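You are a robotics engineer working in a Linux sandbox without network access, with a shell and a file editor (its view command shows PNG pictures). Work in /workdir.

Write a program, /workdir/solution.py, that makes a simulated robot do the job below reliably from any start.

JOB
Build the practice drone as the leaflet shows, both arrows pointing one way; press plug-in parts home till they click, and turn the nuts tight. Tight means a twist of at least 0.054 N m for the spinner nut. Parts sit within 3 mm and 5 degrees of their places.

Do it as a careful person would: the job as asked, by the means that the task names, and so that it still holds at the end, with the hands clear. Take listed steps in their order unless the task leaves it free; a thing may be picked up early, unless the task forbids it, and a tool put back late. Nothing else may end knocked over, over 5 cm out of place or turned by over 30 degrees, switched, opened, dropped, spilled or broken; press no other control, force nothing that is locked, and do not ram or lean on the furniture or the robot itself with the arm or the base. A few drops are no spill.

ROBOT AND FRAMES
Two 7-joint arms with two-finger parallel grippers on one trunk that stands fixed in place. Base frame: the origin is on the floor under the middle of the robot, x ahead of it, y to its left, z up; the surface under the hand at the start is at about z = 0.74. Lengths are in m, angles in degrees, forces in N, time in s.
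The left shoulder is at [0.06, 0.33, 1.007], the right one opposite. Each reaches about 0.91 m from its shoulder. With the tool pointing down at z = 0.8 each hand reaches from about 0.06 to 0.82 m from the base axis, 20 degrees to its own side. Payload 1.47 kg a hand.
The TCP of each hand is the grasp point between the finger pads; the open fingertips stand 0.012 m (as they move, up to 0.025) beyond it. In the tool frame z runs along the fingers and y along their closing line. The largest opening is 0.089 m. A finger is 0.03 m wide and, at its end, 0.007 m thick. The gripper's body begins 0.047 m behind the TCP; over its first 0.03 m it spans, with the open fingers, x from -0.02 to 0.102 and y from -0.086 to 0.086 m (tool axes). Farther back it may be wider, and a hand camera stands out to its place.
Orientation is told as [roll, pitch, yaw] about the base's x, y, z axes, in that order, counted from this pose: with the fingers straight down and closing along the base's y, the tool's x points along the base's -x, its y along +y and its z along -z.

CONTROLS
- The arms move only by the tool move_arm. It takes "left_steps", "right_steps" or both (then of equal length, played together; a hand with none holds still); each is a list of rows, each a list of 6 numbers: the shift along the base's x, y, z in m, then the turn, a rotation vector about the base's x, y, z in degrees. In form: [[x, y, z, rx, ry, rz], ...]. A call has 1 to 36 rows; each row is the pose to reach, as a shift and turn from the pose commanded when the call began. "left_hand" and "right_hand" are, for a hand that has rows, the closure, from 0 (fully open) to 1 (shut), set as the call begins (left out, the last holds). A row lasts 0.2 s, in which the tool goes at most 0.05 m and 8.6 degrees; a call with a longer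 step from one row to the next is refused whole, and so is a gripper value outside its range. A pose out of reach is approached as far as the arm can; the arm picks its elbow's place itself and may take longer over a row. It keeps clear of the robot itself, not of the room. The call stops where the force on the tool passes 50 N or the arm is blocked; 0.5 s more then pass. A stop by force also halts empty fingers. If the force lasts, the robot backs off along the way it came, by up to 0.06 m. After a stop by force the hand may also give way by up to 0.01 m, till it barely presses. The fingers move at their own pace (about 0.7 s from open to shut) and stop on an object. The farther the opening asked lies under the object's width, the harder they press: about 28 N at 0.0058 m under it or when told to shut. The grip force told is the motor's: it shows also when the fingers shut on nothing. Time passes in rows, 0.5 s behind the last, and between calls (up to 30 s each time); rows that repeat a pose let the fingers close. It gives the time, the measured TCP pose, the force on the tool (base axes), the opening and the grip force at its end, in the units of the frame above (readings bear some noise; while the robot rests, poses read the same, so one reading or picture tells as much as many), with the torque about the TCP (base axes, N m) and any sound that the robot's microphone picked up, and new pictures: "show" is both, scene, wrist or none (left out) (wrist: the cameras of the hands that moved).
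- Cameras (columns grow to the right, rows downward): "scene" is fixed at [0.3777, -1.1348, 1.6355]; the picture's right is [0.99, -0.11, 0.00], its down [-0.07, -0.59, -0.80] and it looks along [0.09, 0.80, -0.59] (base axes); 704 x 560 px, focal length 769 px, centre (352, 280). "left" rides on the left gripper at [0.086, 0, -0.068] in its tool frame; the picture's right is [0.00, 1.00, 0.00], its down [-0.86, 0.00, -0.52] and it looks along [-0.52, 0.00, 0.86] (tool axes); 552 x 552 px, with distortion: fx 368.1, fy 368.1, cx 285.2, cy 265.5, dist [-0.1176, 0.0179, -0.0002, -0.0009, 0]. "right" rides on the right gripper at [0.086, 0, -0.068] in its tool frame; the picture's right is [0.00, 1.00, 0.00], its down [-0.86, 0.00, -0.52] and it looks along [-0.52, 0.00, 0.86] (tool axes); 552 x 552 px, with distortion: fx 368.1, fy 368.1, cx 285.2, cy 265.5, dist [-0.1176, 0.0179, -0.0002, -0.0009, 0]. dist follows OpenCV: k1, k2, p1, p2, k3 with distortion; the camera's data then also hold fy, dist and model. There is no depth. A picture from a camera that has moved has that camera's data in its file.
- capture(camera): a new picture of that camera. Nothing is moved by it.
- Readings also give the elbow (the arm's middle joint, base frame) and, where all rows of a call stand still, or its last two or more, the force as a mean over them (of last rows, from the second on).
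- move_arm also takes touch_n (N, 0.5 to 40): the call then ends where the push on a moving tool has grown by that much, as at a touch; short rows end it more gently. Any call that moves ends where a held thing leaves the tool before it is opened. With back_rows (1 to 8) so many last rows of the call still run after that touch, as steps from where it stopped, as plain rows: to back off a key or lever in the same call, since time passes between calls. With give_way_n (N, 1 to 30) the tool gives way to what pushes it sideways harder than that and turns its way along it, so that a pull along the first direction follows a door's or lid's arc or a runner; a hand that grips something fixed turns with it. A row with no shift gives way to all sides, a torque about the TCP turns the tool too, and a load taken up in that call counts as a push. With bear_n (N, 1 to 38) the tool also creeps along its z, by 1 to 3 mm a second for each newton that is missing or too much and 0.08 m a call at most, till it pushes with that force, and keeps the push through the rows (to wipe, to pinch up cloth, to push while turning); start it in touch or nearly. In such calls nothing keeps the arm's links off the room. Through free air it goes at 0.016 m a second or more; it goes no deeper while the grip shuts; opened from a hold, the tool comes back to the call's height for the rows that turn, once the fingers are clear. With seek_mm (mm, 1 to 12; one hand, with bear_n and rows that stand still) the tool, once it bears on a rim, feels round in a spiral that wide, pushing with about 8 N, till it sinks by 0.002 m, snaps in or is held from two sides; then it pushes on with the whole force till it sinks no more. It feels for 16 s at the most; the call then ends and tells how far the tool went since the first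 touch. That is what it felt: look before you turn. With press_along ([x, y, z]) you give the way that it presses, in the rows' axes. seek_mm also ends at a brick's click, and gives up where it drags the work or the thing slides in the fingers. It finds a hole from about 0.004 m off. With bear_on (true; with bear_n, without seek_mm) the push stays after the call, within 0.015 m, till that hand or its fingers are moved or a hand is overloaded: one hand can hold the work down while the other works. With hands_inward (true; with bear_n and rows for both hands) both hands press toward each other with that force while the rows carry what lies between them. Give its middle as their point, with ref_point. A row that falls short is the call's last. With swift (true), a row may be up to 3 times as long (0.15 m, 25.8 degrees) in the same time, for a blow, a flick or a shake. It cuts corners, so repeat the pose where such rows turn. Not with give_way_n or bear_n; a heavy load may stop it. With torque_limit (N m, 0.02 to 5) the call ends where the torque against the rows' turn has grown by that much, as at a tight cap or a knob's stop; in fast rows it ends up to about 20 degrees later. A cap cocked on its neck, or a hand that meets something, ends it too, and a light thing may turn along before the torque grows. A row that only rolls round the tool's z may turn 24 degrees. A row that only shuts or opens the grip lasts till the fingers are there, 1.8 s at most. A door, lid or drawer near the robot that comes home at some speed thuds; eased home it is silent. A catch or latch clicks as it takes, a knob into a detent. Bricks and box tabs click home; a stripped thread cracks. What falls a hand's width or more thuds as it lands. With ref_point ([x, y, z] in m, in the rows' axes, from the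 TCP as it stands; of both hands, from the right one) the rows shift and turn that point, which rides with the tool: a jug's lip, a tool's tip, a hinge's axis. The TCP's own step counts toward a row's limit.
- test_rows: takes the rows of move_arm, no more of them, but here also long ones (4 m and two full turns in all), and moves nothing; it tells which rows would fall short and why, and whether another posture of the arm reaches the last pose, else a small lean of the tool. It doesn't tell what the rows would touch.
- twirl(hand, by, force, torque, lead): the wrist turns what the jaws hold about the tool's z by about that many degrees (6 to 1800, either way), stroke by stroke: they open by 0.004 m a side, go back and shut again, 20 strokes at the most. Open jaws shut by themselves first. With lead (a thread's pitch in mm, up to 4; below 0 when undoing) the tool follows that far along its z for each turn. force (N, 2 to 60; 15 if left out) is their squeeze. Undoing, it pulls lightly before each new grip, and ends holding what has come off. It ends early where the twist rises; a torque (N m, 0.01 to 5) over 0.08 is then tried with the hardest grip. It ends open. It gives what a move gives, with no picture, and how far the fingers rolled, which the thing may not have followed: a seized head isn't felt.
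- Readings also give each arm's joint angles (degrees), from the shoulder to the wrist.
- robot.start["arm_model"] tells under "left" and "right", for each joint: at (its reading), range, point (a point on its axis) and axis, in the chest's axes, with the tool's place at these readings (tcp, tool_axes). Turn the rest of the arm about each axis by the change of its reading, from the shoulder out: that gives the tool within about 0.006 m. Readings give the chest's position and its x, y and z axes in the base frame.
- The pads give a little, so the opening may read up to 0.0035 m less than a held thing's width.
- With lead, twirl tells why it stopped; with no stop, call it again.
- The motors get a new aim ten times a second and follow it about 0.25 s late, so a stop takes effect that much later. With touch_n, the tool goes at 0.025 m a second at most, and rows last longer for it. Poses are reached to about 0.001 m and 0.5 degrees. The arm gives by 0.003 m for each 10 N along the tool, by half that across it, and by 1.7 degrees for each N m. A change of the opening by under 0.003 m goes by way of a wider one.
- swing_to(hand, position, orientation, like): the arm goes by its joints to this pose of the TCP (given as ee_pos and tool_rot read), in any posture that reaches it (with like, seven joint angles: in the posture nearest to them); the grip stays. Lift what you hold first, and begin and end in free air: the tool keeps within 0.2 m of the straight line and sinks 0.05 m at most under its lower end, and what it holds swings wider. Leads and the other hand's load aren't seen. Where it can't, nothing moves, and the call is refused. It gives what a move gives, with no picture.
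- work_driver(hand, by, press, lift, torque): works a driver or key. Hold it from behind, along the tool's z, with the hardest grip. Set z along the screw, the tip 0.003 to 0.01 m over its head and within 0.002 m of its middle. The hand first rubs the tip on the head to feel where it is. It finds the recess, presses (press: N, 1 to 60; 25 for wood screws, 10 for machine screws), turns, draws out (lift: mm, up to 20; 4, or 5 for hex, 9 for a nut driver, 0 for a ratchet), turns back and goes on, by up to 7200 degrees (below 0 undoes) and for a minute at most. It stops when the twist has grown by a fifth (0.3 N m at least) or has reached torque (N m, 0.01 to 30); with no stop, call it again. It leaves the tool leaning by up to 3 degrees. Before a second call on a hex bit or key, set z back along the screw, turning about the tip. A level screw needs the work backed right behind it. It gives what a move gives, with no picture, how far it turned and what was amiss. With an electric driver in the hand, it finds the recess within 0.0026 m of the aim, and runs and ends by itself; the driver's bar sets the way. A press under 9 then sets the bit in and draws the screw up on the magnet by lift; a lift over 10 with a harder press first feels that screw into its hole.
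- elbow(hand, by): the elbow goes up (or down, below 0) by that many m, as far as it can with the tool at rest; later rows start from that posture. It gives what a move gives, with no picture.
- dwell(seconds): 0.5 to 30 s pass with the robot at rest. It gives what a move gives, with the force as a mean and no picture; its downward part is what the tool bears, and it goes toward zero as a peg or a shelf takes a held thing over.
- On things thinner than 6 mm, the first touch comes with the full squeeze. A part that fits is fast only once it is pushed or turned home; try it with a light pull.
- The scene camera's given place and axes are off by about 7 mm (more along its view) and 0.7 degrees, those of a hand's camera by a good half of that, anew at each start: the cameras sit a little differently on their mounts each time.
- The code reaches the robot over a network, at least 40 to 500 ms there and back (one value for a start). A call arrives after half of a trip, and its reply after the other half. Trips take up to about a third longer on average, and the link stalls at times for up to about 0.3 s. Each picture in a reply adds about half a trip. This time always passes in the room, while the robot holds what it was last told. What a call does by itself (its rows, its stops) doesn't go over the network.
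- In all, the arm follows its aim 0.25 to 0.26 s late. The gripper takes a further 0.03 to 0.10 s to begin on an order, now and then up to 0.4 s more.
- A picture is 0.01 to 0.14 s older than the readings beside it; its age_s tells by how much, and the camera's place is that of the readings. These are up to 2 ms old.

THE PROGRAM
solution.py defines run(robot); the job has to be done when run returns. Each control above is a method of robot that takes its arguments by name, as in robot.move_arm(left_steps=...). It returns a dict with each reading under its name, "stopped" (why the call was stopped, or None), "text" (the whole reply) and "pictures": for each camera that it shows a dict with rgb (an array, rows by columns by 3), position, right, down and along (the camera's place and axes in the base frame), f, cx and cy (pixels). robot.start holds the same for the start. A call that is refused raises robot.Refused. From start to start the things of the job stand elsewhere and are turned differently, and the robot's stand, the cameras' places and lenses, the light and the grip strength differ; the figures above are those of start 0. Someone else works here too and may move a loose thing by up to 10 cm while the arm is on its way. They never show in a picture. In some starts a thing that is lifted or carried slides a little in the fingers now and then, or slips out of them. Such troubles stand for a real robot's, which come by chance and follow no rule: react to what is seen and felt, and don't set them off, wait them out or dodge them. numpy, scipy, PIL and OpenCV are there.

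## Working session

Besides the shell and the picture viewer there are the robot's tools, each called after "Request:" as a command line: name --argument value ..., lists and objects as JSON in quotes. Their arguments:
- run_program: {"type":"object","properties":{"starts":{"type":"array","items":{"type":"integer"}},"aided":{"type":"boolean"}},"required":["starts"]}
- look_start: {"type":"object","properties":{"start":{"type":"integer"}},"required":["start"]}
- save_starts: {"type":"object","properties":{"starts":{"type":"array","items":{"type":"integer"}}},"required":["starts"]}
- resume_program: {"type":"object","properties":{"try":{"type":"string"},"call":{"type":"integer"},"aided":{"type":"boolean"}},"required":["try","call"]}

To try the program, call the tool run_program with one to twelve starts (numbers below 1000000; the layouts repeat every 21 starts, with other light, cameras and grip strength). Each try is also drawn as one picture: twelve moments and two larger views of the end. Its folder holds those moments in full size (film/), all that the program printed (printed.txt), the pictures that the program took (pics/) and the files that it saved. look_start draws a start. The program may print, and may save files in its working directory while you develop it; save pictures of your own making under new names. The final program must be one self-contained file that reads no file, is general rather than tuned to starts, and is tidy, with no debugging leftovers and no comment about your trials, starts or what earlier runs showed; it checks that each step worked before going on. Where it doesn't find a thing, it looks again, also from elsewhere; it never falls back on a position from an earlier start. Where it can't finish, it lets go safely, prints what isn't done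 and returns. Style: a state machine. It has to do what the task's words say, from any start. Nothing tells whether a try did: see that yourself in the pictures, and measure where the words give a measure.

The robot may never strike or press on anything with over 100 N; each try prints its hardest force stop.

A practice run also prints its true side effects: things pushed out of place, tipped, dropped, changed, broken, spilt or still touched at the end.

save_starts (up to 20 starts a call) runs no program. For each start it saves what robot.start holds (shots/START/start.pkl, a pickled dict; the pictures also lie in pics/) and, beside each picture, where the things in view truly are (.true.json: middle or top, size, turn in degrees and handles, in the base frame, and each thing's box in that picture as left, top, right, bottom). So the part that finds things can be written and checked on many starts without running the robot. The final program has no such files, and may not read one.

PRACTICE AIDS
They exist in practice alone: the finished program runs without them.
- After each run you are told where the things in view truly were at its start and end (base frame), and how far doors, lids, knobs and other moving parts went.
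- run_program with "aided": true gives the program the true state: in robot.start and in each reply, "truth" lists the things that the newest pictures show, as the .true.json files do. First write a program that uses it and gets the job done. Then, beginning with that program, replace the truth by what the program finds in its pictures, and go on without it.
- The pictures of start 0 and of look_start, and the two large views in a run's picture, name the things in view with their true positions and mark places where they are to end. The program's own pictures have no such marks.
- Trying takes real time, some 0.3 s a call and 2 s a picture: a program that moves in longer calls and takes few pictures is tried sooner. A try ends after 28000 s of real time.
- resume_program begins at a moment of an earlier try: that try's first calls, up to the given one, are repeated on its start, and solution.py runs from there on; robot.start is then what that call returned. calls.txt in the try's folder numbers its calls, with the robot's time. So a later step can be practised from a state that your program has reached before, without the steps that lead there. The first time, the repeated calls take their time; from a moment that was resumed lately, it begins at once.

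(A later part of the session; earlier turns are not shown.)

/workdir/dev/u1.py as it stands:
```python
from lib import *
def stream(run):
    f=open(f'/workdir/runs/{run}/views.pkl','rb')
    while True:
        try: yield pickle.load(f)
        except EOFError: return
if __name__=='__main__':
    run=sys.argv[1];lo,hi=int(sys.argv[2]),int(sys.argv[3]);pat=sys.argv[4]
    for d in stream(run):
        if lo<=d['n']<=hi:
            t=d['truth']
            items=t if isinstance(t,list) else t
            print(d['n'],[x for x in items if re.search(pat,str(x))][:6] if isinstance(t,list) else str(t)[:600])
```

```bash
cd /workdir; sed -n '1366,1405p' runs/028_start73/trace.txt | cut -c1-190 | sed 's/J=\[[^]]*\]//' | tail -30; echo ...; sed -n '1560,1582p' runs/028_start73/trace.txt | cut -c1-230| sed 's/J=\[[^]]*\]//'; echo ...; sed -n '1618,1663p' runs/028_start73/trace.txt | cut -c1-230| sed 's/J=\[[^]]*\]//'; cat dev/pic.py | head -20
```

```text
  708 2203.0 l move_1 {'show': 'wrist'} [578.4 -98.1  26.9] y-45.2 t0.3 F[ 0.1  0.6 -0.1] w16.0    
     fit/grasp 0.86 n29 d[ 0.3 -0.1  0. ][ 0.   0.  -0.6]
  709 2205.7 l move_8  [579.2 -99.3  59.4] y-45.2 t0.3 F[-0.8  0.1 -0.5] w16.0    
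carry [spinner nut] real 1784
  710 2206.7 l move_1 {'show': 'wrist'} [579.1 -98.8  59.6] y-45.2 t0.3 F[ 0.  -0.3 -0.5] w16.0    
     fit/<genexpr> 0.93 n29 d[0.  0.  0.1][0. 0. 0.]
     fit/<genexpr> 0.17 n29 d[0.  0.  0.4][0. 0. 0.]
     fit/<genexpr> 0.00 n30 d[0. 0. 0.][0. 0. 0.]
     fit/<genexpr> 0.23 n31 d[0.  0.  0.5][0. 0. 0.]
     fit/<genexpr> 0.06 n31 d[0.  0.  0.3][0. 0. 0.]
     fit/<genexpr> 0.06 n34 d[0.  0.  0.3][0. 0. 0.]
     fit/<genexpr> 0.06 n35 d[0.  0.  0.1][0. 0. 0.]
  711 2210.0 l move_11  [579.2 -99.5 128.5] y-45.2 t0.3 F[0.3 0.3 0.1] w16.0    
  712 2214.2 l move_17  [662.9  62.7 127.5] y-28.7 t0.1 F[ 0.   0.1 -0.4] w16.0    
line_up [spinner nut] real 1790
  713 2215.2 l move_1 {'show': 'wrist'} [663.1  62.7 127.3] y-28.8 t0.0 F[-0.3 -0.6  0.3] w16.0    
     fit/<genexpr> 0.93 n29 d[0.  0.  0.2][0. 0. 0.]
     fit/<genexpr> 0.21 n29 d[ 0.   0.  -0.2][0. 0. 0.]
     fit/<genexpr> 0.10 n30 d[0.  0.  0.7][0. 0. 0.]
     fit/<genexpr> 0.19 n31 d[0.  0.  0.2][0. 0. 0.]
     fit/<genexpr> 0.06 n32 d[0.  0.  0.4][0. 0. 0.]
     fit/<genexpr> 0.06 n33 d[0.  0.  0.2][0. 0. 0.]
     fit/<genexpr> 0.03 n34 d[0.  0.  1.4][0. 0. 0.]
     fit/track_frame 0.80 n218 d[0.2 0.3 0. ][0. 0. 0.]
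set_nut [spinner nut] real 1792
  714 2217.6 l move_6  [665.7  63.2 111.6] y-28.8 t0.0 F[-0.6  0.1 -0.2] w16.0    
  715 2220.8 l move_12 {'touch_n': 3} [665.   63.1  99.7] y-28.8 t0.0 F[-0.1  0.6 -1.2] w16.0    
tighten [spinner nut] real 1796
  716 2240.0 l twirl {'by': 900, 'force': 12, 'torque': 0.08, 'lead': 0.8} [664.7  63.9  98.3] y-18.9 t0.2 F[-0.3  0.8 -0.3] w0.1   the grip shut on nothing {'fingers 
## Trying again: the nut has left its shaft
...
     fit/<genexpr> 0.17 n30 d[0.  0.  1.2][0. 0. 0.]
     fit/<genexpr> 0.13 n31 d[ 0.   0.  -0.2][0. 0. 0.]
     fit/<genexpr> 0.12 n32 d[0.  0.  0.3][0. 0. 0.]
     fit/<genexpr> 0.09 n34 d[0.  0.  0.1][0. 0. 0.]
     fit/<genexpr> 0.06 n35 d[0.  0.  0.9][0. 0. 0.]
  807 2473.5 l move_11  [592.8 -66.7 128.5] y-30.1 t0.4 F[-0.7 -0.4 -0.5] w15.5    
  808 2477.5 l move_16  [664.7  63.9 127.8] y1.3 t0.1 F[ 0.5 -0.5  0.4] w15.5    
line_up [spinner nut] real 2015
  809 2478.5 l move_1 {'show': 'wrist'} [664.6  63.5 127.7] y1.2 t0.1 F[-0.1 -0.4  0.3] w15.5    
     fit/<genexpr> 0.83 n29 d[0.  0.  0.1][0. 0. 0.]
     fit/<genexpr> 0.90 n29 d[0.  0.  2.1][0. 0. 0.]
     fit/<genexpr> 0.17 n30 d[0.  0.  1.3][0. 0. 0.]
     fit/<genexpr> 0.23 n31 d[ 0.   0.  -0.1][0. 0. 0.]
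     fit/<genexpr> 0.19 n32 d[0.  0.  0.4][0. 0. 0.]
     fit/<genexpr> 0.03 n34 d[0.  0.  0.3][0. 0. 0.]
     fit/<genexpr> 0.11 n35 d[ 0.   0.  -0.1][0. 0. 0.]
     fit/track_frame 0.81 n260 d[0.1 0.2 0. ][0. 0. 0.]
set_nut [spinner nut] real 2017
  810 2480.9 l move_6  [664.6  63.7 111.4] y1.3 t0.1 F[-0.3  0.6 -0.3] w15.5    
  811 2484.1 l move_12 {'touch_n': 3} [665.9  63.4 100.6] y1.3 t0.1 F[-0.2 -1.1 -0.2] w15.5    
tighten [spinner nut] real 2026
  812 2503.9 l twirl {'by': 900, 'force': 12, 'torque': 0.08, 'lead': 0.8} [664.1  64.1  96.4] y-18.8 t0.3 F[ 0.4 -0.3 -0.2] w0.0   the grip shut on nothing {'fingers rolled': 200.0, 'strokes': 2}
## Trying again: the nut has left its shaft
...
     plan fit direct=False left cost 50 lean 75 w16 from [639.1  -8.1   7.9] y-168.0 t90.0 to [551.1  -5.6   7.9] y-78.0 t90.0 1.2s
grasp [spinner nut] real 2113
  838 2580.6 l move_5  [617.5 -31.1  93.6] y60.7 t31.3 F[ 0.  -0.6  0.8] w88.4    
  839 2585.4 l move_20 {'hand': 0.68} [631.9 -11.9  93.4] y-42.6 t19.2 F[-0.4  0.3  0.3] w28.2    
  840 2588.2 l move_10 {'hand': 0.68} [637.2  -3.4  92.4] y-78.0 t15.2 F[ 0.7  0.3 -1. ] w28.2    
  841 2591.0 l move_10 {'touch_n': 8, 'hand': 0.68} [638.5  -3.6  59. ] y-77.9 t15.2 F[0.8 0.2 0.2] w28.2    
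  842 2592.0 l move_1 {'show': 'wrist'} [638.5  -3.5  59.4] y-77.9 t15.2 F[ 1.1  0.  -0.8] w28.2    
     fit/grasp 0.59 n39 d[ 0.1 -0.1  0. ][-0.  0.  0.]
  843 2593.3 l move_1  [638.1  -2.6  59.3] y-77.9 t15.2 F[-0.3  0.2 -0.6] w28.2    
  844 2596.3 l move_11 {'touch_n': 5} [637.4  -1.6  27.9] y-77.9 t15.2 F[-0.4 -0.2  1.2] w28.2    
  845 2598.3 l move_4 {'hand': 1.0} [637.9  -1.7  28. ] y-77.9 t14.9 F[ 1.1 -0.2  2.3] w15.6    
  846 2599.3 l move_1 {'show': 'wrist'} [637.9  -1.7  28. ] y-77.9 t14.9 F[ 0.7 -0.4  1.7] w15.6    
     fit/grasp 0.81 n27 d[ 0.1 -0.6  0. ][-0.  -0.   0.1]
  847 2601.9 l move_8  [638.2  -2.9  59.6] y-77.9 t14.9 F[0.  0.3 0.1] w15.6    
carry [spinner nut] real 2136
  848 2602.9 l move_1 {'show': 'wrist'} [638.1  -2.9  59.6] y-77.9 t14.8 F[ 0.2 -0.7  0.7] w15.6    
     fit/<genexpr> 0.86 n28 d[ 0.   0.  -1.9][0. 0. 0.]
     fit/<genexpr> 0.85 n26 d[0. 0. 0.][0. 0. 0.]
     fit/<genexpr> 0.85 n26 d[0. 0. 2.][0. 0. 0.]
     fit/<genexpr> 0.35 n26 d[0.  0.  0.4][0. 0. 0.]
     fit/<genexpr> 0.20 n25 d[ 0.  0. -0.][0. 0. 0.]
     fit/<genexpr> 0.15 n26 d[0.  0.  0.3][0. 0. 0.]
     fit/<genexpr> 0.21 n29 d[0.  0.  0.2][0. 0. 0.]
  849 2605.8 l move_9  [637.8  -3.7 104.5] y-77.9 t14.9 F[0.  0.8 0.4] w15.6    
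  850 2610.8 l move_20  [544.1  -6.8 103.3] y11.7 t15.0 F[0.  0.  0.3] w15.6    
  851 2614.0 l move_12 {'touch_n': 8} [545.1  -7.   61.3] y11.7 t15.1 F[ 0.   0.1 -0.3] w15.6    
set_down [spinner nut] real 2156
  852 2615.0 l move_1 {'show': 'wrist'} [545.   -7.1  61.2] y11.7 t15.1 F[ 0.3 -0.1 -0.5] w15.6    
     fit/<genexpr> 0.75 n28 d[ 0.   0.  -1.9][0. 0. 0.]
     fit/<genexpr> 0.81 n26 d[0. 0. 0.][0. 0. 0.]
     fit/<genexpr> 0.81 n26 d[0. 0. 2.][0. 0. 0.]
     fit/<genexpr> 0.23 n26 d[ 0.  0. -0.][0. 0. 0.]
     fit/<genexpr> 0.23 n26 d[ 0.   0.  -1.1][0. 0. 0.]
     fit/<genexpr> 0.26 n27 d[0.  0.  0.8][0. 0. 0.]
     fit/<genexpr> 0.13 n31 d[ 0.   0.  -0.3][0. 0. 0.]
  853 2617.1 l move_8 {'touch_n': 2.5} [544.7  -7.2  51. ] y11.7 t15.0 F[-0.6 -0.3 -0.2] w15.6   the force on the tool changed by as much as was asked 
## Trying again: the spot is not free
recover [spinner nut] real 2162
  854 2618.1 l move_1  [544.9  -7.2  51.3] y11.7 t15.1 F[0.3 0.3 0.3] w15.6    
put_back [spinner nut] real 2163
## Stopped: there is no place to put the spinner nut down. Not done: spinner nut on the yellow arm.
  855 2619.9 l move_7 {'touch_n': 2.5} [545.3  -6.9  45.5] y11.7 t15.0 F[-0.2 -0.3  0.2] w15.6   the force on the tool changed by as much as was asked 
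  856 2621.6 l move_3 {'hand': 0.73} [545.4  -6.9  45.8] y11.7 t15.0 F[0.1 0.  0.1] w23.7    
  857 2624.4 l move_10  [544.1  -7.6  95.3] y11.7 t15.1 F[-0.2 -0.5 -0.2] w23.7    
  858 2628.0 l move_14  [545.   -8.3 219.5] y11.7 t15.1 F[0.5 1.2 0. ] w23.7    
  859 2630.4 l swing  [329.  600.8 309.6] y45.0 t0.2 F[0.1 0.6 0. ] w23.7    
from u1 import *
run=sys.argv[1];ns=[int(x) for x in sys.argv[2:]];ims=[]
for d in stream(run):
    if d['n'] in ns:
        im=cv2.imdecode(d['pic']['rgb'],1)[:,:,::-1].copy();cv2.putText(im,str(d['n']),(5,20),0,.6,(0,255,255),2);ims.append(im)
    if d['n']>max(ns): break
k=min(3,len(ims));ims+=[ims[0]*0]*(-len(ims)%k)
cv2.imwrite('/workdir/tmp/p.png',np.vstack([np.hstack(ims[i:i+k]) for i in range(0,len(ims),k)]))
```

```bash
cd /workdir; sed -n '960,1019p' runs/028_start73/trace.txt | grep -v genexpr | tail -24 | cut -c1-200| sed 's/J=\[[^]]*\]//'; sed -n '690,712p' runs/028_start73/trace.txt | grep -v genexpr | cut -c1-200| sed 's/J=\[[^]]*\]//'; sed -n '1405,1431p;1582,1608p' runs/028_start73/trace.txt | grep "wrist\|find" | cut -c1-100; grep "twirl" runs/028_start73/trace.txt | sed 's/.*} \[/[/; s/J=\[[^]]*\]//' | cut -c1-200; cd dev; python pic.py 028_start73 713 809 842 852 $(sed -n '1405,1431p;1582,1608p' ../runs/028_start73/trace.txt | grep wrist | awk 'NR==2||NR==6{print $1}')
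```

```text
  491 1265.4 l move_1 {'show': 'wrist'} [608.  390.7  75.8] y-15.8 t0.2 F[-0.2  0.7  0.4] w15.9    
  492 1268.7 l move_11  [609.8 391.5 141.5] y-15.8 t0.2 F[-1.1 -0.3 -0.8] w15.9    
  493 1273.5 l move_20  [658.3  91.1 141. ] y-0.8 t0.4 F[ 0.9 -0.3 -0.6] w15.9    
  494 1275.3 l move_5  [664.   63.4 142.1] y1.0 t0.4 F[ 0.2 -0.9  0.2] w15.9    
  495 1277.5 l move_7  [664.3  65.6 120.8] y1.0 t0.4 F[-0.8  0.2 -0.2] w15.9    
line_up [orange propeller] real 1013
  496 1278.5 l move_1 {'show': 'wrist'} [664.3  65.5 120.9] y1.0 t0.4 F[0.  0.4 0.6] w15.9    
     fit/track_frame 0.78 n240 d[-0.  0.  0.][0. 0. 0.]
insert [orange propeller] real 1014
  497 1280.7 l move_5  [662.8  62.5 107.6] y1.0 t0.3 F[ 0.7  0.  -1.4] w15.9    
  498 1284.4 l move_15 {'touch_n': 3} [664.4  62.6  90.8] y1.0 t0.3 F[ 0.2  0.4 -0.6] w15.9  ['pop'] the force on the tool changed by as much as was asked 
press_home [orange propeller] real 1020
  499 1286.5 l move_3 {'bear_n': 12, 'seek_mm': 3} [664.1  62.6  87.4] y1.0 t0.2 F[-0.1 -0.2  0.6] w15.9  ['snap'] it sank and bears again, or is held from two sides {'the left tool 
  500 1288.2 l move_3 {'hand': 0.73} [664.1  62.6  87.4] y1.0 t0.3 F[-0.1  0.1  0.1] w24.0    
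  501 1291.0 l move_10  [663.1  62.4 136.3] y1.0 t0.3 F[-0.2  0.3  0.5] w24.0    
check [orange propeller] real 1027
  502 1292.0 l move_1 {'show': 'wrist'} [663.1  62.4 136.2] y1.0 t0.3 F[-0.1 -0.6  0.6] w24.0    
     fit/track_frame 0.80 n257 d[ 0.  -0.4  0. ][0. 0. 0.]
     fit/seen_at_seat 0.95 n179 d[-0.  -0.6 -0.3][ 0.   0.  -0.2]
## Fitted: orange propeller on the yellow arm
   TRUTH check [] [-59, -14, 1, 1]
choose [orange propeller] real 1029
inspect [spinner nut] real 1029
     plan fit direct=True right cost 4 lean 0 w16 from [ 360.1 -169.8    0. ] y-0.0 t0.0 to [457.4 114.6  69.5] y46.1 t0.0 0.2s
  360 925.9 l move_4  [659.1  59.9  87.7] y-13.9 t0.2 F[-0.3  1.4 -0.7] w28.0    
  361 930.0 l move_17 {'touch_n': 7} [659.1  59.3  71.8] y-13.9 t0.2 F[-1.   0.8 -0.4] w28.0   the force on the tool changed by as much as was asked 
press_home [yellow motor] real 740
  362 933.1 l move_3 {'bear_n': 12, 'seek_mm': 3} [658.   59.9  67.2] y-14.0 t0.2 F[-0.8  0.5  0.8] w28.0  ['snap'] it sank and bears again, or is held from two sides {'the left
  363 935.1 l move_3 {'hand': 0.59} [658.   59.9  67.2] y-14.0 t0.2 F[0.3 0.7 0.5] w36.6    
  364 937.9 l move_10  [659.3  59.3 117. ] y-14.0 t0.2 F[-0.8 -0.4  0.6] w36.6    
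check [yellow motor] real 744
  365 938.9 l move_1 {'show': 'wrist'} [659.3  59.4 116.9] y-14.0 t0.2 F[ 0.7  1.4 -0.5] w36.6    
     fit/track_frame 0.81 n286 d[-0.5 -0.2  0. ][ 0.   0.  -0.1]
     fit/seen_at_seat 0.95 n120 d[ 0.  -0.1 -0.2][0.  0.  0.1]
## Fitted: yellow motor on the yellow arm
   TRUTH check [] []
choose [yellow motor] real 746
search [] real 746
  366 944.0 l move_20 {'hand': 0.0} [607.  282.6 239. ] y74.2 t0.0 F[-0.2  0.  -0.4] w88.8    
  367 945.1 l move_1 {'hand': 0.0} [606.8 284.8 239.4] y74.7 t0.0 F[ 0.4 -0.2  0.3] w88.8    
  368 946.1 l move_1 {'show': 'wrist'} [606.8 284.6 239.3] y74.7 t0.0 F[-1.   0.1  0.1] w88.8    
  369 951.1 l move_20 {'hand': 0.0} [571.  160.8 239.7] y-42.2 t0.3 F[ 0.3 -0.1  0.2] w88.8    
  370 954.5 l move_13 {'hand': 0.0} [554.3  92.6 241.8] y-105.0 t0.1 F[ 0.4  0.5 -0.2] w88.8    
  371 955.5 l move_1 {'show': 'wrist'} [554.4  92.9 241.7] y-105.0 t0.1 F[ 0.5 -0.7  0.3] w88.8    
     fit/track_frame 0.89 n885 d[0.2 0.4 0. ][ 0.   0.  -0.1]
     find antenna mast: ['0.85 [381.5 117.9   0. ] y-0.9 t0.0']
choose [] real 755
  724 2259.8 l move_1 {'show': 'wrist'} [611.2 289.1 240.6] y75.4 t0.1 F[-0.2  0.2  0.2] w88.5 J=[28
  727 2269.2 l move_1 {'show': 'wrist'} [563.2  94.2 239.1] y-104.5 t0.3 F[ 0.   0.8 -0.3] w88.5 J=[
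  731 2280.8 l move_1 {'show': 'wrist'} [653.3 162.9 250.6] y95.8 t0.1 F[0.2 0.3 0.7] w88.5 J=[  3  
  734 2291.8 l move_1 {'show': 'wrist'} [582.6   3.9 252.9] y-143.8 t0.2 F[-0.3 -0.7  0.2] w88.5 J=[
     find spinner nut: ['0.85 [753.4 -64.1   7.9] y-149.7 t90.0']
  820 2523.8 l move_1 {'show': 'wrist'} [612.2 289.4 239.7] y75.1 t0.3 F[-0.4  0.8  0.2] w88.4 J=[28
  823 2533.2 l move_1 {'show': 'wrist'} [561.6  95.4 240.9] y-104.4 t0.1 F[ 0.3  0.1 -0.8] w88.4 J=[
  827 2544.8 l move_1 {'show': 'wrist'} [653.1 163.1 250.3] y96.2 t0.0 F[0.1 0.  0.7] w88.4 J=[  3  
  830 2555.6 l move_1 {'show': 'wrist'} [584.4   3.7 251.5] y-143.7 t0.1 F[-0.6  0.4 -0.3] w88.4 J=[
     find spinner nut: ['0.82 [638.5  -7.8   7.9] y-167.6 t90.0']
[457.9 115.6 101.1] y76.1 t0.4 F[ 0.1 -0.5  0.8] w15.5  ['pop'] it has come off its thread and is still held {'fingers rolled': 510.0, 'strokes': 5}
[458.6 113.4  96.8] y-104.3 t0.7 F[-0.3  0.1 -0.6] w24.8    {'fingers rolled': 900.0, 'strokes': 6}
[457.8 113.8  97.1] y27.1 t0.7 F[ 0.6 -0.1 -0.2] w24.8   the twist at the wrist rose to the torque asked for {'fingers rolled': 761.0, 'strokes': 7}
[502.8 321.5  99.4] y-19.3 t0.4 F[-0.2  1.6  0.3] w16.0  ['pop'] it has come off its thread and is still held {'fingers rolled': 21.0, 'strokes': 1}
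[506.5 319.7  98. ] y160.2 t0.5 F[-0.1 -0.5  0.4] w24.6    {'fingers rolled': 900.0, 'strokes': 6}
[506.3 319.7  96.1] y159.6 t0.6 F[ 0.1 -0.8  0.5] w24.7    {'fingers rolled': 900.0, 'strokes': 6}
[506.5 318.9  97.5] y-127.0 t0.6 F[-0.1 -0.2 -0.7] w24.8   the twist at the wrist rose to the torque asked for {'fingers rolled': 318.0, 'strokes': 4}
[715.3 268.2  93.7] y-0.2 t0.4 F[ 0.4  0.2 -0.2] w15.5   it has come off its thread and is still held {'fingers rolled': 360.0, 'strokes': 4}
[715.1 269.4  97.4] y179.0 t0.8 F[-0.6 -0.3 -0.8] w24.6    {'fingers rolled': 900.0, 'strokes': 6}
[715.7 269.1  96.8] y178.6 t0.4 F[-0.4 -0.4 -0.1] w24.6    {'fingers rolled': 900.0, 'strokes': 6}
[714.7 269.4  99. ] y-12.7 t0.2 F[-0.2  0.7  0. ] w24.6   the twist at the wrist rose to the torque asked for {'fingers rolled': 2.0, 'strokes': 2}
[664.7  63.9  98.3] y-18.9 t0.2 F[-0.3  0.8 -0.3] w0.1   the grip shut on nothing {'fingers rolled': 170.0, 'strokes': 2}
[664.1  64.1  96.4] y-18.8 t0.3 F[ 0.4 -0.3 -0.2] w0.0   the grip shut on nothing {'fingers rolled': 200.0, 'strokes': 2}
```

View /workdir/tmp/p.png

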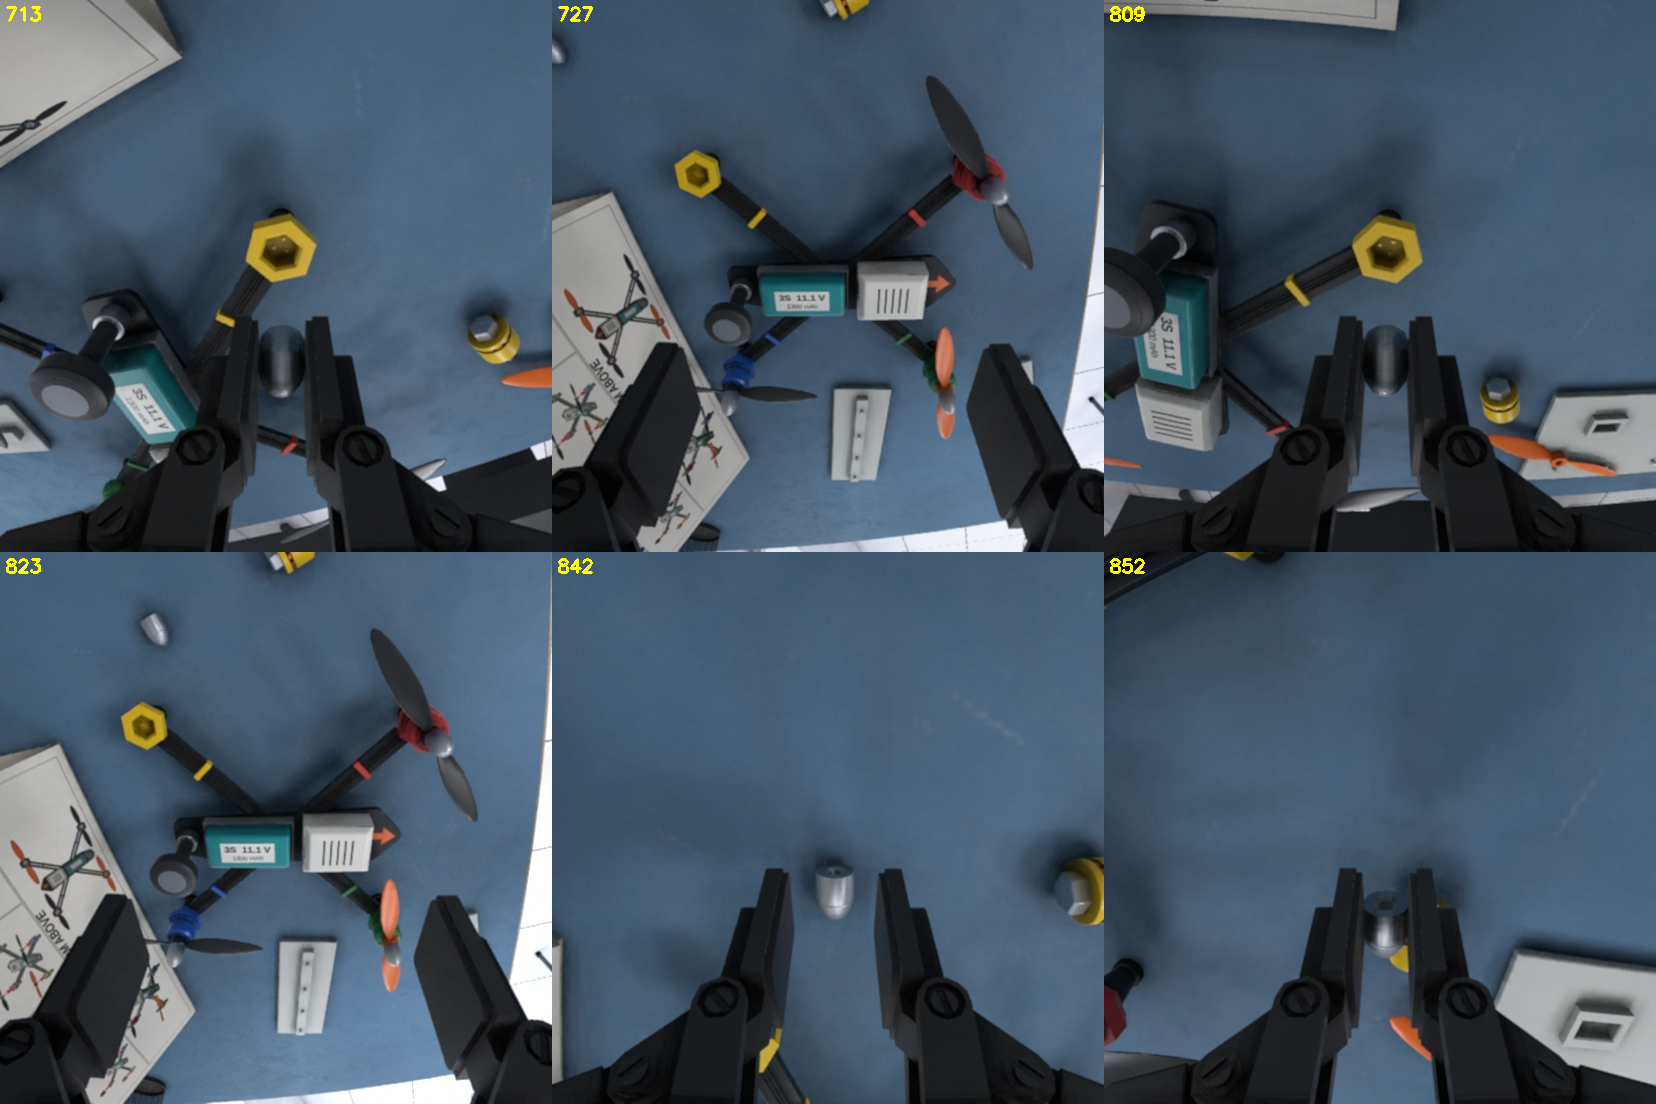

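```bash
cd /workdir; sed -n '1019,1366p' runs/028_start73/trace.txt | grep -v genexpr | grep -n "\['\|fit/track_frame\|wrist.* w8\|the force\|swing" | cut -c1-170| sed 's/J=\[[^]]*\]//; s/^[0-9]*://; s/{.show.: .wrist.}/LOOK/' | head -70
```

```text
  504 1298.8 l swing  [331.2 599.7 309.9] y44.7 t0.1 F[ 0.1 -0.5  0.6] w24.0    
  507 1306.8 r move_1 LOOK [ 365.  -167.6   95.7] y28.1 t0.4 F[ 0.5  0.6 -0.2] w88.9    
  511 1315.4 r move_1 LOOK [ 358.8 -209.1   85.8] y88.1 t30.9 F[-0.3 -0.1  0.2] w88.9    
     find spinner nut: ['0.77 [ 360.1 -170.1    0. ] y0.0 t0.0']
     fit/track_frame 0.80 n254 d[ 0.4 -0.1  0. ][0.  0.  0.1]
  528 1355.4 r move_12 {'touch_n': 3} [457.4 114.9 101.5] y46.3 t0.2 F[ 0.1 -0.1  0.2] w16.1  ['pop'] the force on the tool changed by as much a
  529 1390.6 r twirl {'by': 900, 'force': 12, 'torque': 0.08, 'lead': 0.8} [457.9 115.6 101.1] y76.1 t0.4 F[ 0.1 -0.5  0.8] w15.5  ['pop'] it ha
  541 1514.9 r move_3 {'bear_n': 10} [457.9 114.6  92.7] y30.8 t0.4 F[-1.8 -2.9  8.3] w20.0  ['snap']  
     fit/track_frame 0.90 n259 d[ 0. -0.  0.][0.  0.  0.2]
  545 1526.0 r swing  [ 331.  -600.   309.9] y-45.0 t0.2 F[ 0.1 -0.3 -0.5] w20.0    
  548 1536.5 l move_1 LOOK [643.  -50.2 140.1] y83.9 t0.2 F[1.5 0.5 0.1] w88.8    
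  552 1544.9 l move_1 LOOK [603.6 -99.8  85.7] y24.8 t30.9 F[-0.3  0.1  0.1] w88.8    
     find spinner nut: ['0.86 [639.4 -83.    0. ] y0.0 t0.0']
     fit/track_frame 0.91 n262 d[-0.2 -0.1  0. ][ 0.   0.  -0.2]
  569 1586.5 l move_12 {'touch_n': 3} [502.1 320.1  99.7] y1.3 t0.1 F[-0.5 -0.2  0. ] w16.0   the force on the tool changed by as much as was as
  570 1590.3 l twirl {'by': 900, 'force': 12, 'torque': 0.08, 'lead': 0.8} [502.8 321.5  99.4] y-19.3 t0.4 F[-0.2  1.6  0.3] w16.0  ['pop'] it h
  585 1747.1 l move_3 {'bear_n': 10} [507.7 318.8  92.9] y-123.6 t0.2 F[-4.3  0.9 13.5] w20.9  ['snap']  
     fit/track_frame 0.93 n305 d[-1.2  0.1  0. ][0.  0.  0.4]
  589 1760.0 l swing  [330.  599.6 309.9] y45.1 t0.1 F[-0.9  0.9 -0.4] w19.9    
  592 1769.2 r move_1 LOOK [ 609.5 -146.7   95.8] y18.5 t0.2 F[-0.4  0.2 -0.1] w89.0    
  596 1779.2 r move_1 LOOK [ 615.6 -181.    85.4] y108.9 t30.9 F[0.1 0.3 0.2] w89.0    
     find spinner nut: ['0.83 [ 604.9 -147.     0. ] y-0.1 t0.0']
  613 1820.3 r move_7 {'touch_n': 2.5} [ 578.8 -102.8   28.6] y14.9 t0.2 F[-0.5  0.8  0.5] w16.3   the force on the tool changed by as much as 
  617 1830.8 r swing  [ 328.4 -600.8  310.2] y-45.4 t0.3 F[-0.6  0.6 -0.3] w24.2    
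  620 1842.3 l move_1 LOOK [ 581.6 -105.2   93.8] y-39.9 t0.3 F[-0.1  0.6  0.2] w88.7    
  624 1851.0 l move_1 LOOK [ 542.  -115.6   85.8] y20.4 t31.1 F[0.6 0.2 0.6] w88.7    
     find spinner nut: ['0.83 [ 578.4 -102.1    0. ] y0.0 t0.0']
     fit/track_frame 0.87 n204 d[-0.4 -0.1  0. ][ 0.   0.  -0.1]
  642 1893.4 l move_12 {'touch_n': 3} [714.  268.  101.7] y1.2 t0.2 F[-0.4  0.6  0.4] w16.2   the force on the tool changed by as much as was a
  643 1895.3 l move_3 {'bear_n': 8, 'seek_mm': 2} [715.7 266.9 101. ] y1.3 t0.1 F[-2.1 -0.2 -0.7] w15.7  ['pop'] it sank and bears again, or is
  660 2080.8 l move_3 {'bear_n': 10} [714.3 269.9  85.4] y-9.5 t0.1 F[ 0.6 -0.5  0.3] w19.7  ['snap']  
     fit/track_frame 0.89 n256 d[ 2.1 -0.   0. ][ 0.   0.  -0.2]
  664 2094.2 l swing  [331.6 599.6 309.8] y45.1 t0.1 F[ 1.  -0.4 -0.2] w19.7    
  667 2102.2 r move_1 LOOK [ 576.7 -273.6   95.3] y6.0 t0.3 F[-1.3  0.7 -0.5] w88.9    
  671 2110.8 r move_1 LOOK [ 556.5 -311.5   85.5] y66.0 t31.0 F[ 0.1  0.1 -0.4] w88.9    
     find spinner nut: ['0.88 [ 572.3 -275.4    0. ] y0.1 t0.0']
  692 2163.5 r swing  [ 328.4 -600.3  310.3] y-45.2 t0.4 F[ 0.4 -0.6  0.6] w24.8    
  695 2174.9 l move_1 LOOK [ 582.8 -105.    94.2] y-39.9 t0.1 F[-0.7  0.1 -0.4] w88.8    
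  699 2183.5 l move_1 LOOK [ 541.4 -115.5   85. ] y20.1 t30.9 F[-0.4  0.1 -0.3] w88.8    
     find spinner nut: ['0.80 [578.4 -99.1   0. ] y-0.0 t0.0']
```

```bash
cd /workdir/dev; python pic.py 028_start73 502 527 543 548 552 592 596 620 624 695 699; python -c "
import cv2;im=cv2.imread('../tmp/p.png');cv2.imwrite('../tmp/p.png',cv2.resize(im,None,fx=.6,fy=.6,interpolation=cv2.INTER_AREA))"
```

```text
(no output)
```

View /workdir/tmp/p.png

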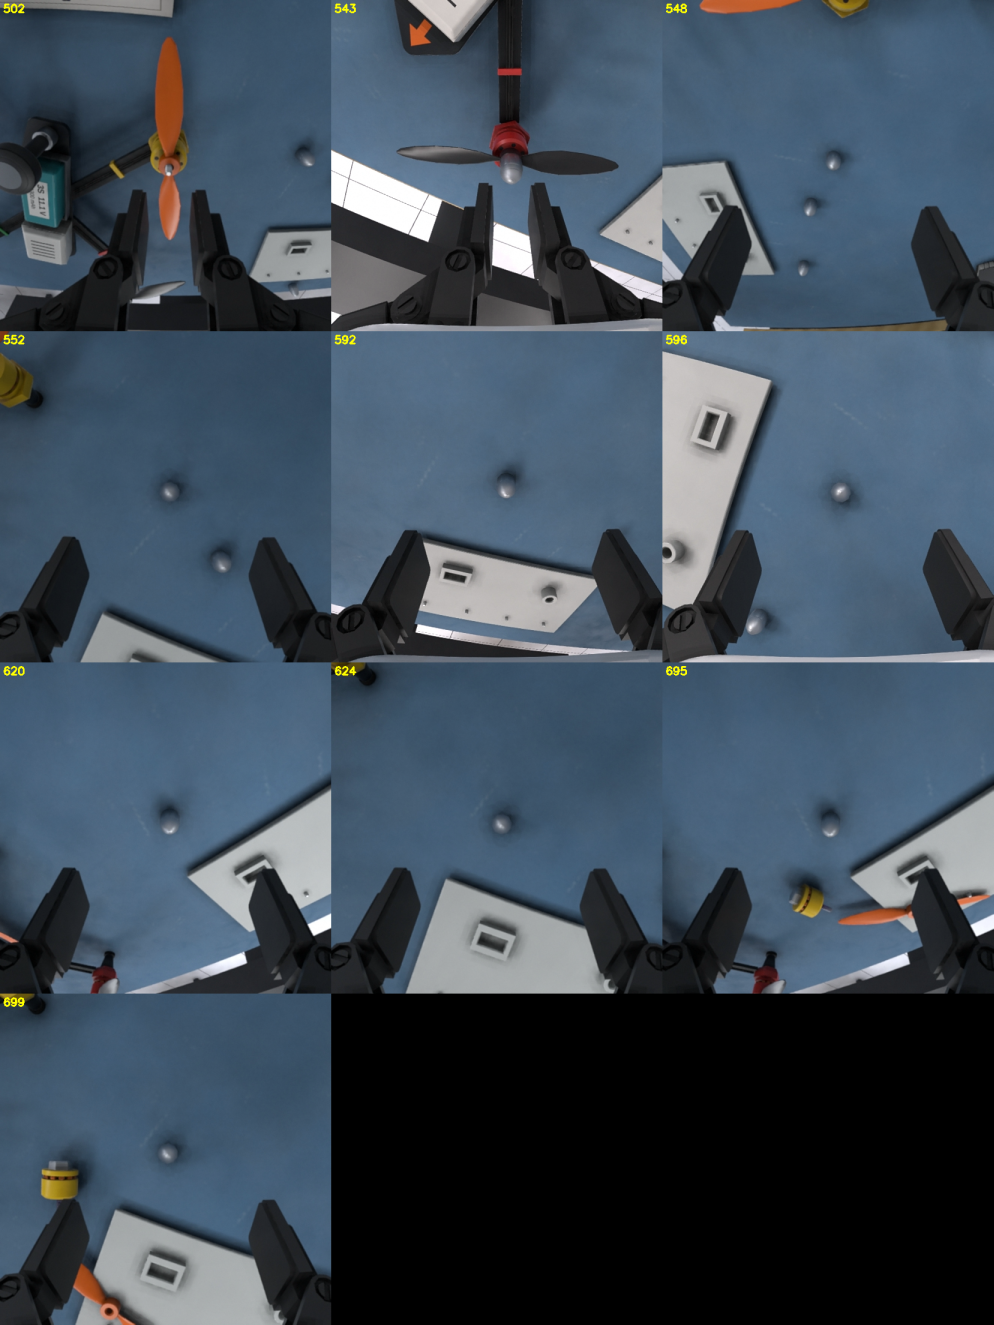

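```bash
cd /workdir; awk '$1>=624 && $1<=665 && $1 ~ /^[0-9]+$/' runs/028_start73/trace.txt | cut -c1-250| sed 's/J=\[[^]]*\]//; s/{.show.: .wrist.}/LOOK/; s/the force on the tool changed.*/TOUCH/; s/{.by.*lead.: 0.8}//'; ls runs/028_start73/film; cd dev; python pic.py 028_start73 636 640 662 661 637 639;
```

```text
  624 1851.0 l move_1 LOOK [ 542.  -115.6   85.8] y20.4 t31.1 F[0.6 0.2 0.6] w88.7    
  625 1853.6 l move_3  [ 541.9 -115.8   93.3] y20.4 t31.1 F[ 1.2  0.1 -1. ] w88.7    
  626 1858.4 l move_20 {'hand': 0.68} [ 577.9 -101.9   93.8] y-44.1 t0.6 F[ 0.2  0.2 -0.9] w27.5    
  627 1859.6 l move_2 {'hand': 0.68} [ 577.7 -102.1   93.5] y-45.0 t0.3 F[ 0.3  0.6 -0.4] w27.5    
  628 1862.2 l move_9 {'touch_n': 8, 'hand': 0.68} [ 578.8 -103.2   63. ] y-44.9 t0.3 F[ 1.  -0.3  0.3] w27.5    
  629 1863.2 l move_1 LOOK [ 578.8 -103.3   63.4] y-44.9 t0.2 F[-0.2  0.  -0.1] w27.5    
  630 1864.5 l move_1  [ 578.  -102.5   63. ] y-45.0 t0.3 F[-0.5 -0.2 -0.4] w27.5    
  631 1867.9 l move_13 {'touch_n': 5} [ 578.6 -102.8   25.2] y-44.9 t0.2 F[0.6 0.3 0.6] w27.5    
  632 1869.7 l move_4 {'hand': 1.0} [ 578.6 -102.8   25.4] y-44.9 t0.2 F[0.3 0.5 1. ] w16.2    
  633 1870.7 l move_1 LOOK [ 578.6 -102.8   25.4] y-44.9 t0.2 F[0.  0.4 0.4] w16.2    
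  634 1873.3 l move_8  [ 578.8 -102.    59.3] y-45.0 t0.2 F[-0.4  0.   0. ] w16.2    
  635 1874.3 l move_1 LOOK [ 578.9 -101.9   58.9] y-44.9 t0.2 F[-0.2  0.   0.7] w16.2    
  636 1877.8 l move_12  [ 578.9 -100.8  139.7] y-45.0 t0.2 F[ 0.   0.4 -0.7] w16.2    
  637 1882.6 l move_20  [686.8 193.5 138.4] y-8.0 t0.2 F[-0.3  0.1  0. ] w16.2    
  638 1885.0 l move_8  [712.3 270.8 140.1] y1.3 t0.4 F[ 0.5 -0.2 -0.3] w16.2    
  639 1886.8 l move_5  [711.3 271.4 126.3] y1.3 t0.2 F[-0.1 -0.8  0.2] w16.2    
  640 1887.8 l move_1 LOOK [711.3 270.8 126.9] y1.2 t0.3 F[-0.1 -0.3  0. ] w16.2    
  641 1890.2 l move_6  [713.8 269.6 108.9] y1.2 t0.4 F[0.3 0.4 0.3] w16.2    
  642 1893.4 l move_12 {'touch_n': 3} [714.  268.  101.7] y1.2 t0.2 F[-0.4  0.6  0.4] w16.2   TOUCH
  643 1895.3 l move_3 {'bear_n': 8, 'seek_mm': 2} [715.7 266.9 101. ] y1.3 t0.1 F[-2.1 -0.2 -0.7] w15.7  ['pop'] it sank and bears again, or is held from two sides {'the left tool went since the first touch': [0.0016, -0.001, -
  644 1913.0 l move_3 {'bear_n': 8, 'seek_mm': 3} [717.  267.1  95.7] y-0.6 t0.1 F[-3.9 -0.4  8.5] w15.2    {'the left tool went since the first touch': [0.0004, 0.0003, -0.0033]}
  645 1937.8 l twirl  [715.3 268.2  93.7] y-0.2 t0.4 F[ 0.4  0.2 -0.2] w15.5   it has come off its thread and is still held {'fingers rolled': 360.0, 'strokes': 4}
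  646 1939.4 l move_3 {'hand': 0.73} [715.4 268.2  93.7] y-0.2 t0.4 F[-0.3 -0.9  0.3] w24.3    
  647 1940.6 l move_2  [717.5 267.9  98.6] y-0.2 t0.1 F[ 0.1 -0.3 -0.1] w24.3    
  648 1989.0 l twirl  [715.1 269.4  97.4] y179.0 t0.8 F[-0.6 -0.3 -0.8] w24.6    {'fingers rolled': 900.0, 'strokes': 6}
  649 1990.4 l move_3 {'hand': 0.73} [715.2 269.4  97.4] y179.0 t0.8 F[0.1 0.2 0.5] w24.6    
  650 1991.6 l move_2  [715.1 269.5  98.7] y179.0 t0.2 F[-0.1  0.  -0.2] w24.6    
  651 2049.6 l twirl  [715.7 269.1  96.8] y178.6 t0.4 F[-0.4 -0.4 -0.1] w24.6    {'fingers rolled': 900.0, 'strokes': 6}
  652 2051.0 l move_3 {'hand': 0.73} [715.7 269.1  96.8] y178.6 t0.4 F[0.  0.3 0.1] w24.6    
  653 2052.0 l move_1  [714.8 268.8  98.9] y178.6 t0.1 F[1.1 0.4 0.2] w24.6    
  654 2071.6 l twirl  [714.7 269.4  99. ] y-12.7 t0.2 F[-0.2  0.7  0. ] w24.6   the twist at the wrist rose to the torque asked for {'fingers rolled': 2.0, 'strokes': 2}
  655 2073.0 l move_3 {'hand': 0.73} [714.7 269.4  99. ] y-12.7 t0.2 F[0.3 0.4 0. ] w24.6    
  656 2074.0 l move_1  [714.7 269.4  99. ] y-12.7 t0.2 F[0.3 1.  0.2] w24.6    
  657 2075.8 l move_4 {'hand': 1.0} [714.8 269.4  99.1] y-12.7 t0.2 F[-0.1 -0.5  0.3] w15.6    
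  658 2077.6 l move_5  [714.5 269.8  98.9] y-9.5 t0.2 F[-0.5  0.   1.4] w15.6    
  659 2079.4 l move_3 {'hand': 0.77} [714.6 270.   98.4] y-9.5 t0.2 F[ 0.5  0.  -0.5] w19.7    
  660 2080.8 l move_3 {'bear_n': 10} [714.3 269.9  85.4] y-9.5 t0.1 F[ 0.6 -0.5  0.3] w19.7  ['snap']  
  661 2083.6 l move_10  [716.  269.4 135.8] y-9.5 t0.3 F[-0.1  0.1  0.7] w19.7    
  662 2084.6 l move_1 LOOK [715.6 269.4 135.3] y-9.5 t0.2 F[-0.2  0.8  0.4] w19.7    
  663 2091.2 l move_12  [714.9 270.  219.9] y-9.5 t0.2 F[ 0.  -0.1 -0.5] w19.7    
  664 2094.2 l swing  [331.6 599.6 309.8] y45.1 t0.1 F[ 1.  -0.4 -0.2] w19.7    
  665 2099.2 r move_20 {'hand': 0.0} [ 556.1 -301.   112.2] y1.6 t0.3 F[0.9 0.4 0.4] w88.9    
00_0s.png
01_53s.png
02_112s.png
03_220s.png
04_349s.png
05_538s.png
06_875s.png
07_1078s.png
08_1327s.png
09_1738s.png
10_2158s.png
11_2631s.png
```

View /workdir/tmp/p.png

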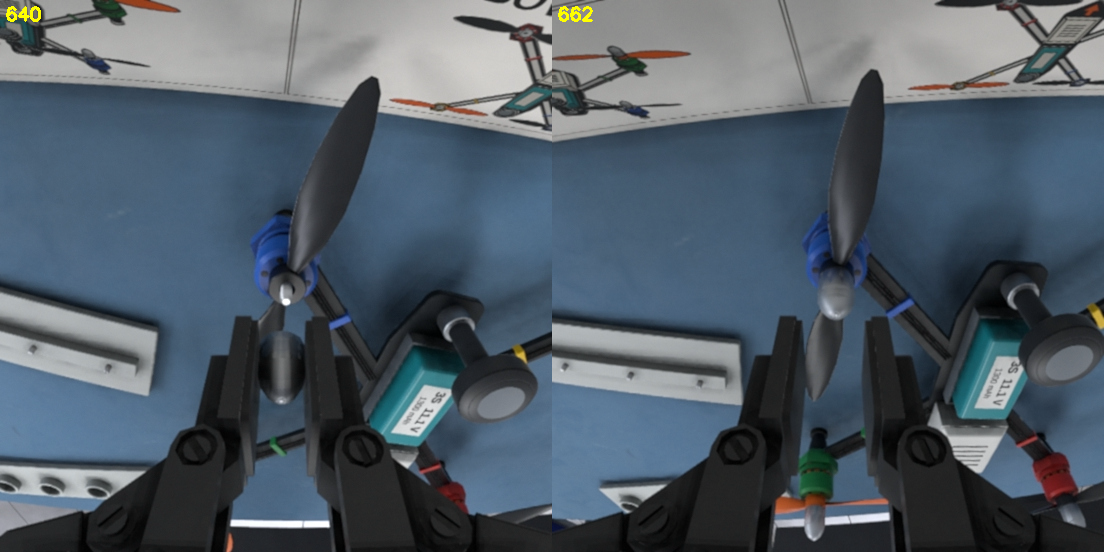

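```bash
cd /workdir; awk '$1>=681 && $1<=695 && $1 ~ /^[0-9]+$/' runs/028_start73/trace.txt | cut -c1-150| sed 's/J=\[[^]]*\]//; s/{.show.: .wrist.}/LOOK/; s/the force on the tool changed.*/TOUCH/'; grep -n "heard\|sound" src/40_arm.py; cd dev; python pic.py 028_start73 629 633 635 667 671 676 686 687 685; python -c "
import cv2;im=cv2.imread('../tmp/p.png');cv2.imwrite('../tmp/p.png',cv2.resize(im,None,fx=.6,fy=.6,interpolation=cv2.INTER_AREA))"
```

```text
  681 2135.8 r move_8  [ 572.3 -273.9   58.6] y0.1 t0.1 F[0.3 0.3 0.3] w15.8    
  682 2136.8 r move_1 LOOK [ 572.3 -273.8   58.6] y0.1 t0.2 F[-0.8 -0.5 -0.4] w15.8    
  683 2139.7 r move_9  [ 572.2 -275.5  102. ] y0.1 t0.2 F[-0.6 -0.4  0. ] w15.8    
  684 2143.9 r move_17  [ 578.1 -101.9  102.7] y30.0 t0.1 F[-0.3  0.2 -0.7] w15.8    
  685 2147.1 r move_12 {'touch_n': 8} [ 578.7 -103.9   60.5] y30.0 t0.1 F[-0.5  0.4  1.1] w15.8    
  686 2148.1 r move_1 LOOK [ 578.7 -103.8   60.7] y30.0 t0.1 F[-0.7  0.  -0.4] w15.8    
  687 2151.0 r move_9 {'touch_n': 2.5} [ 577.7 -100.8   31.7] y30.0 t0.1 F[0.1 0.9 0.2] w15.8    
  688 2153.2 r move_7 {'touch_n': 2.5} [ 577.7 -100.3   26. ] y30.0 t0.0 F[0.4 0.2 0.5] w15.8    
  689 2154.8 r move_3 {'hand': 0.73} [578.5 -99.8  26.1] y30.0 t0.1 F[-0.7  0.6 -0.3] w24.8    
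  690 2157.6 r move_10  [ 577.8 -100.1   75.3] y30.0 t0.1 F[-0.7 -0.6  0.1] w24.8    
  691 2161.7 r move_15  [ 578.2 -100.2  219.8] y30.0 t0.1 F[1.  0.6 0.2] w24.8    
  692 2163.5 r swing  [ 328.4 -600.3  310.3] y-45.2 t0.4 F[ 0.4 -0.6  0.6] w24.8    
  693 2169.1 l move_20 {'hand': 0.0} [475.9 195.3 185.7] y-3.9 t0.1 F[0.1 0.7 0.5] w88.8    
  694 2173.1 l move_16 {'hand': 0.0} [ 582.2 -104.6   94.1] y-39.9 t0.1 F[-0.3  0.2 -0.3] w88.8    
  695 2174.9 l move_1 LOOK [ 582.8 -105.    94.2] y-39.9 t0.1 F[-0.7  0.1 -0.4] w88.8    
74:    def __init__(self, robot, hand, sounds):
75:        self.robot, self.hand, self.sounds = robot, hand, sounds
132:        for heard in re.findall(r"heard: (.*)", self.reply["text"]):
133:            self.sounds.extend(re.findall(r"snap|click|pop", heard))
```

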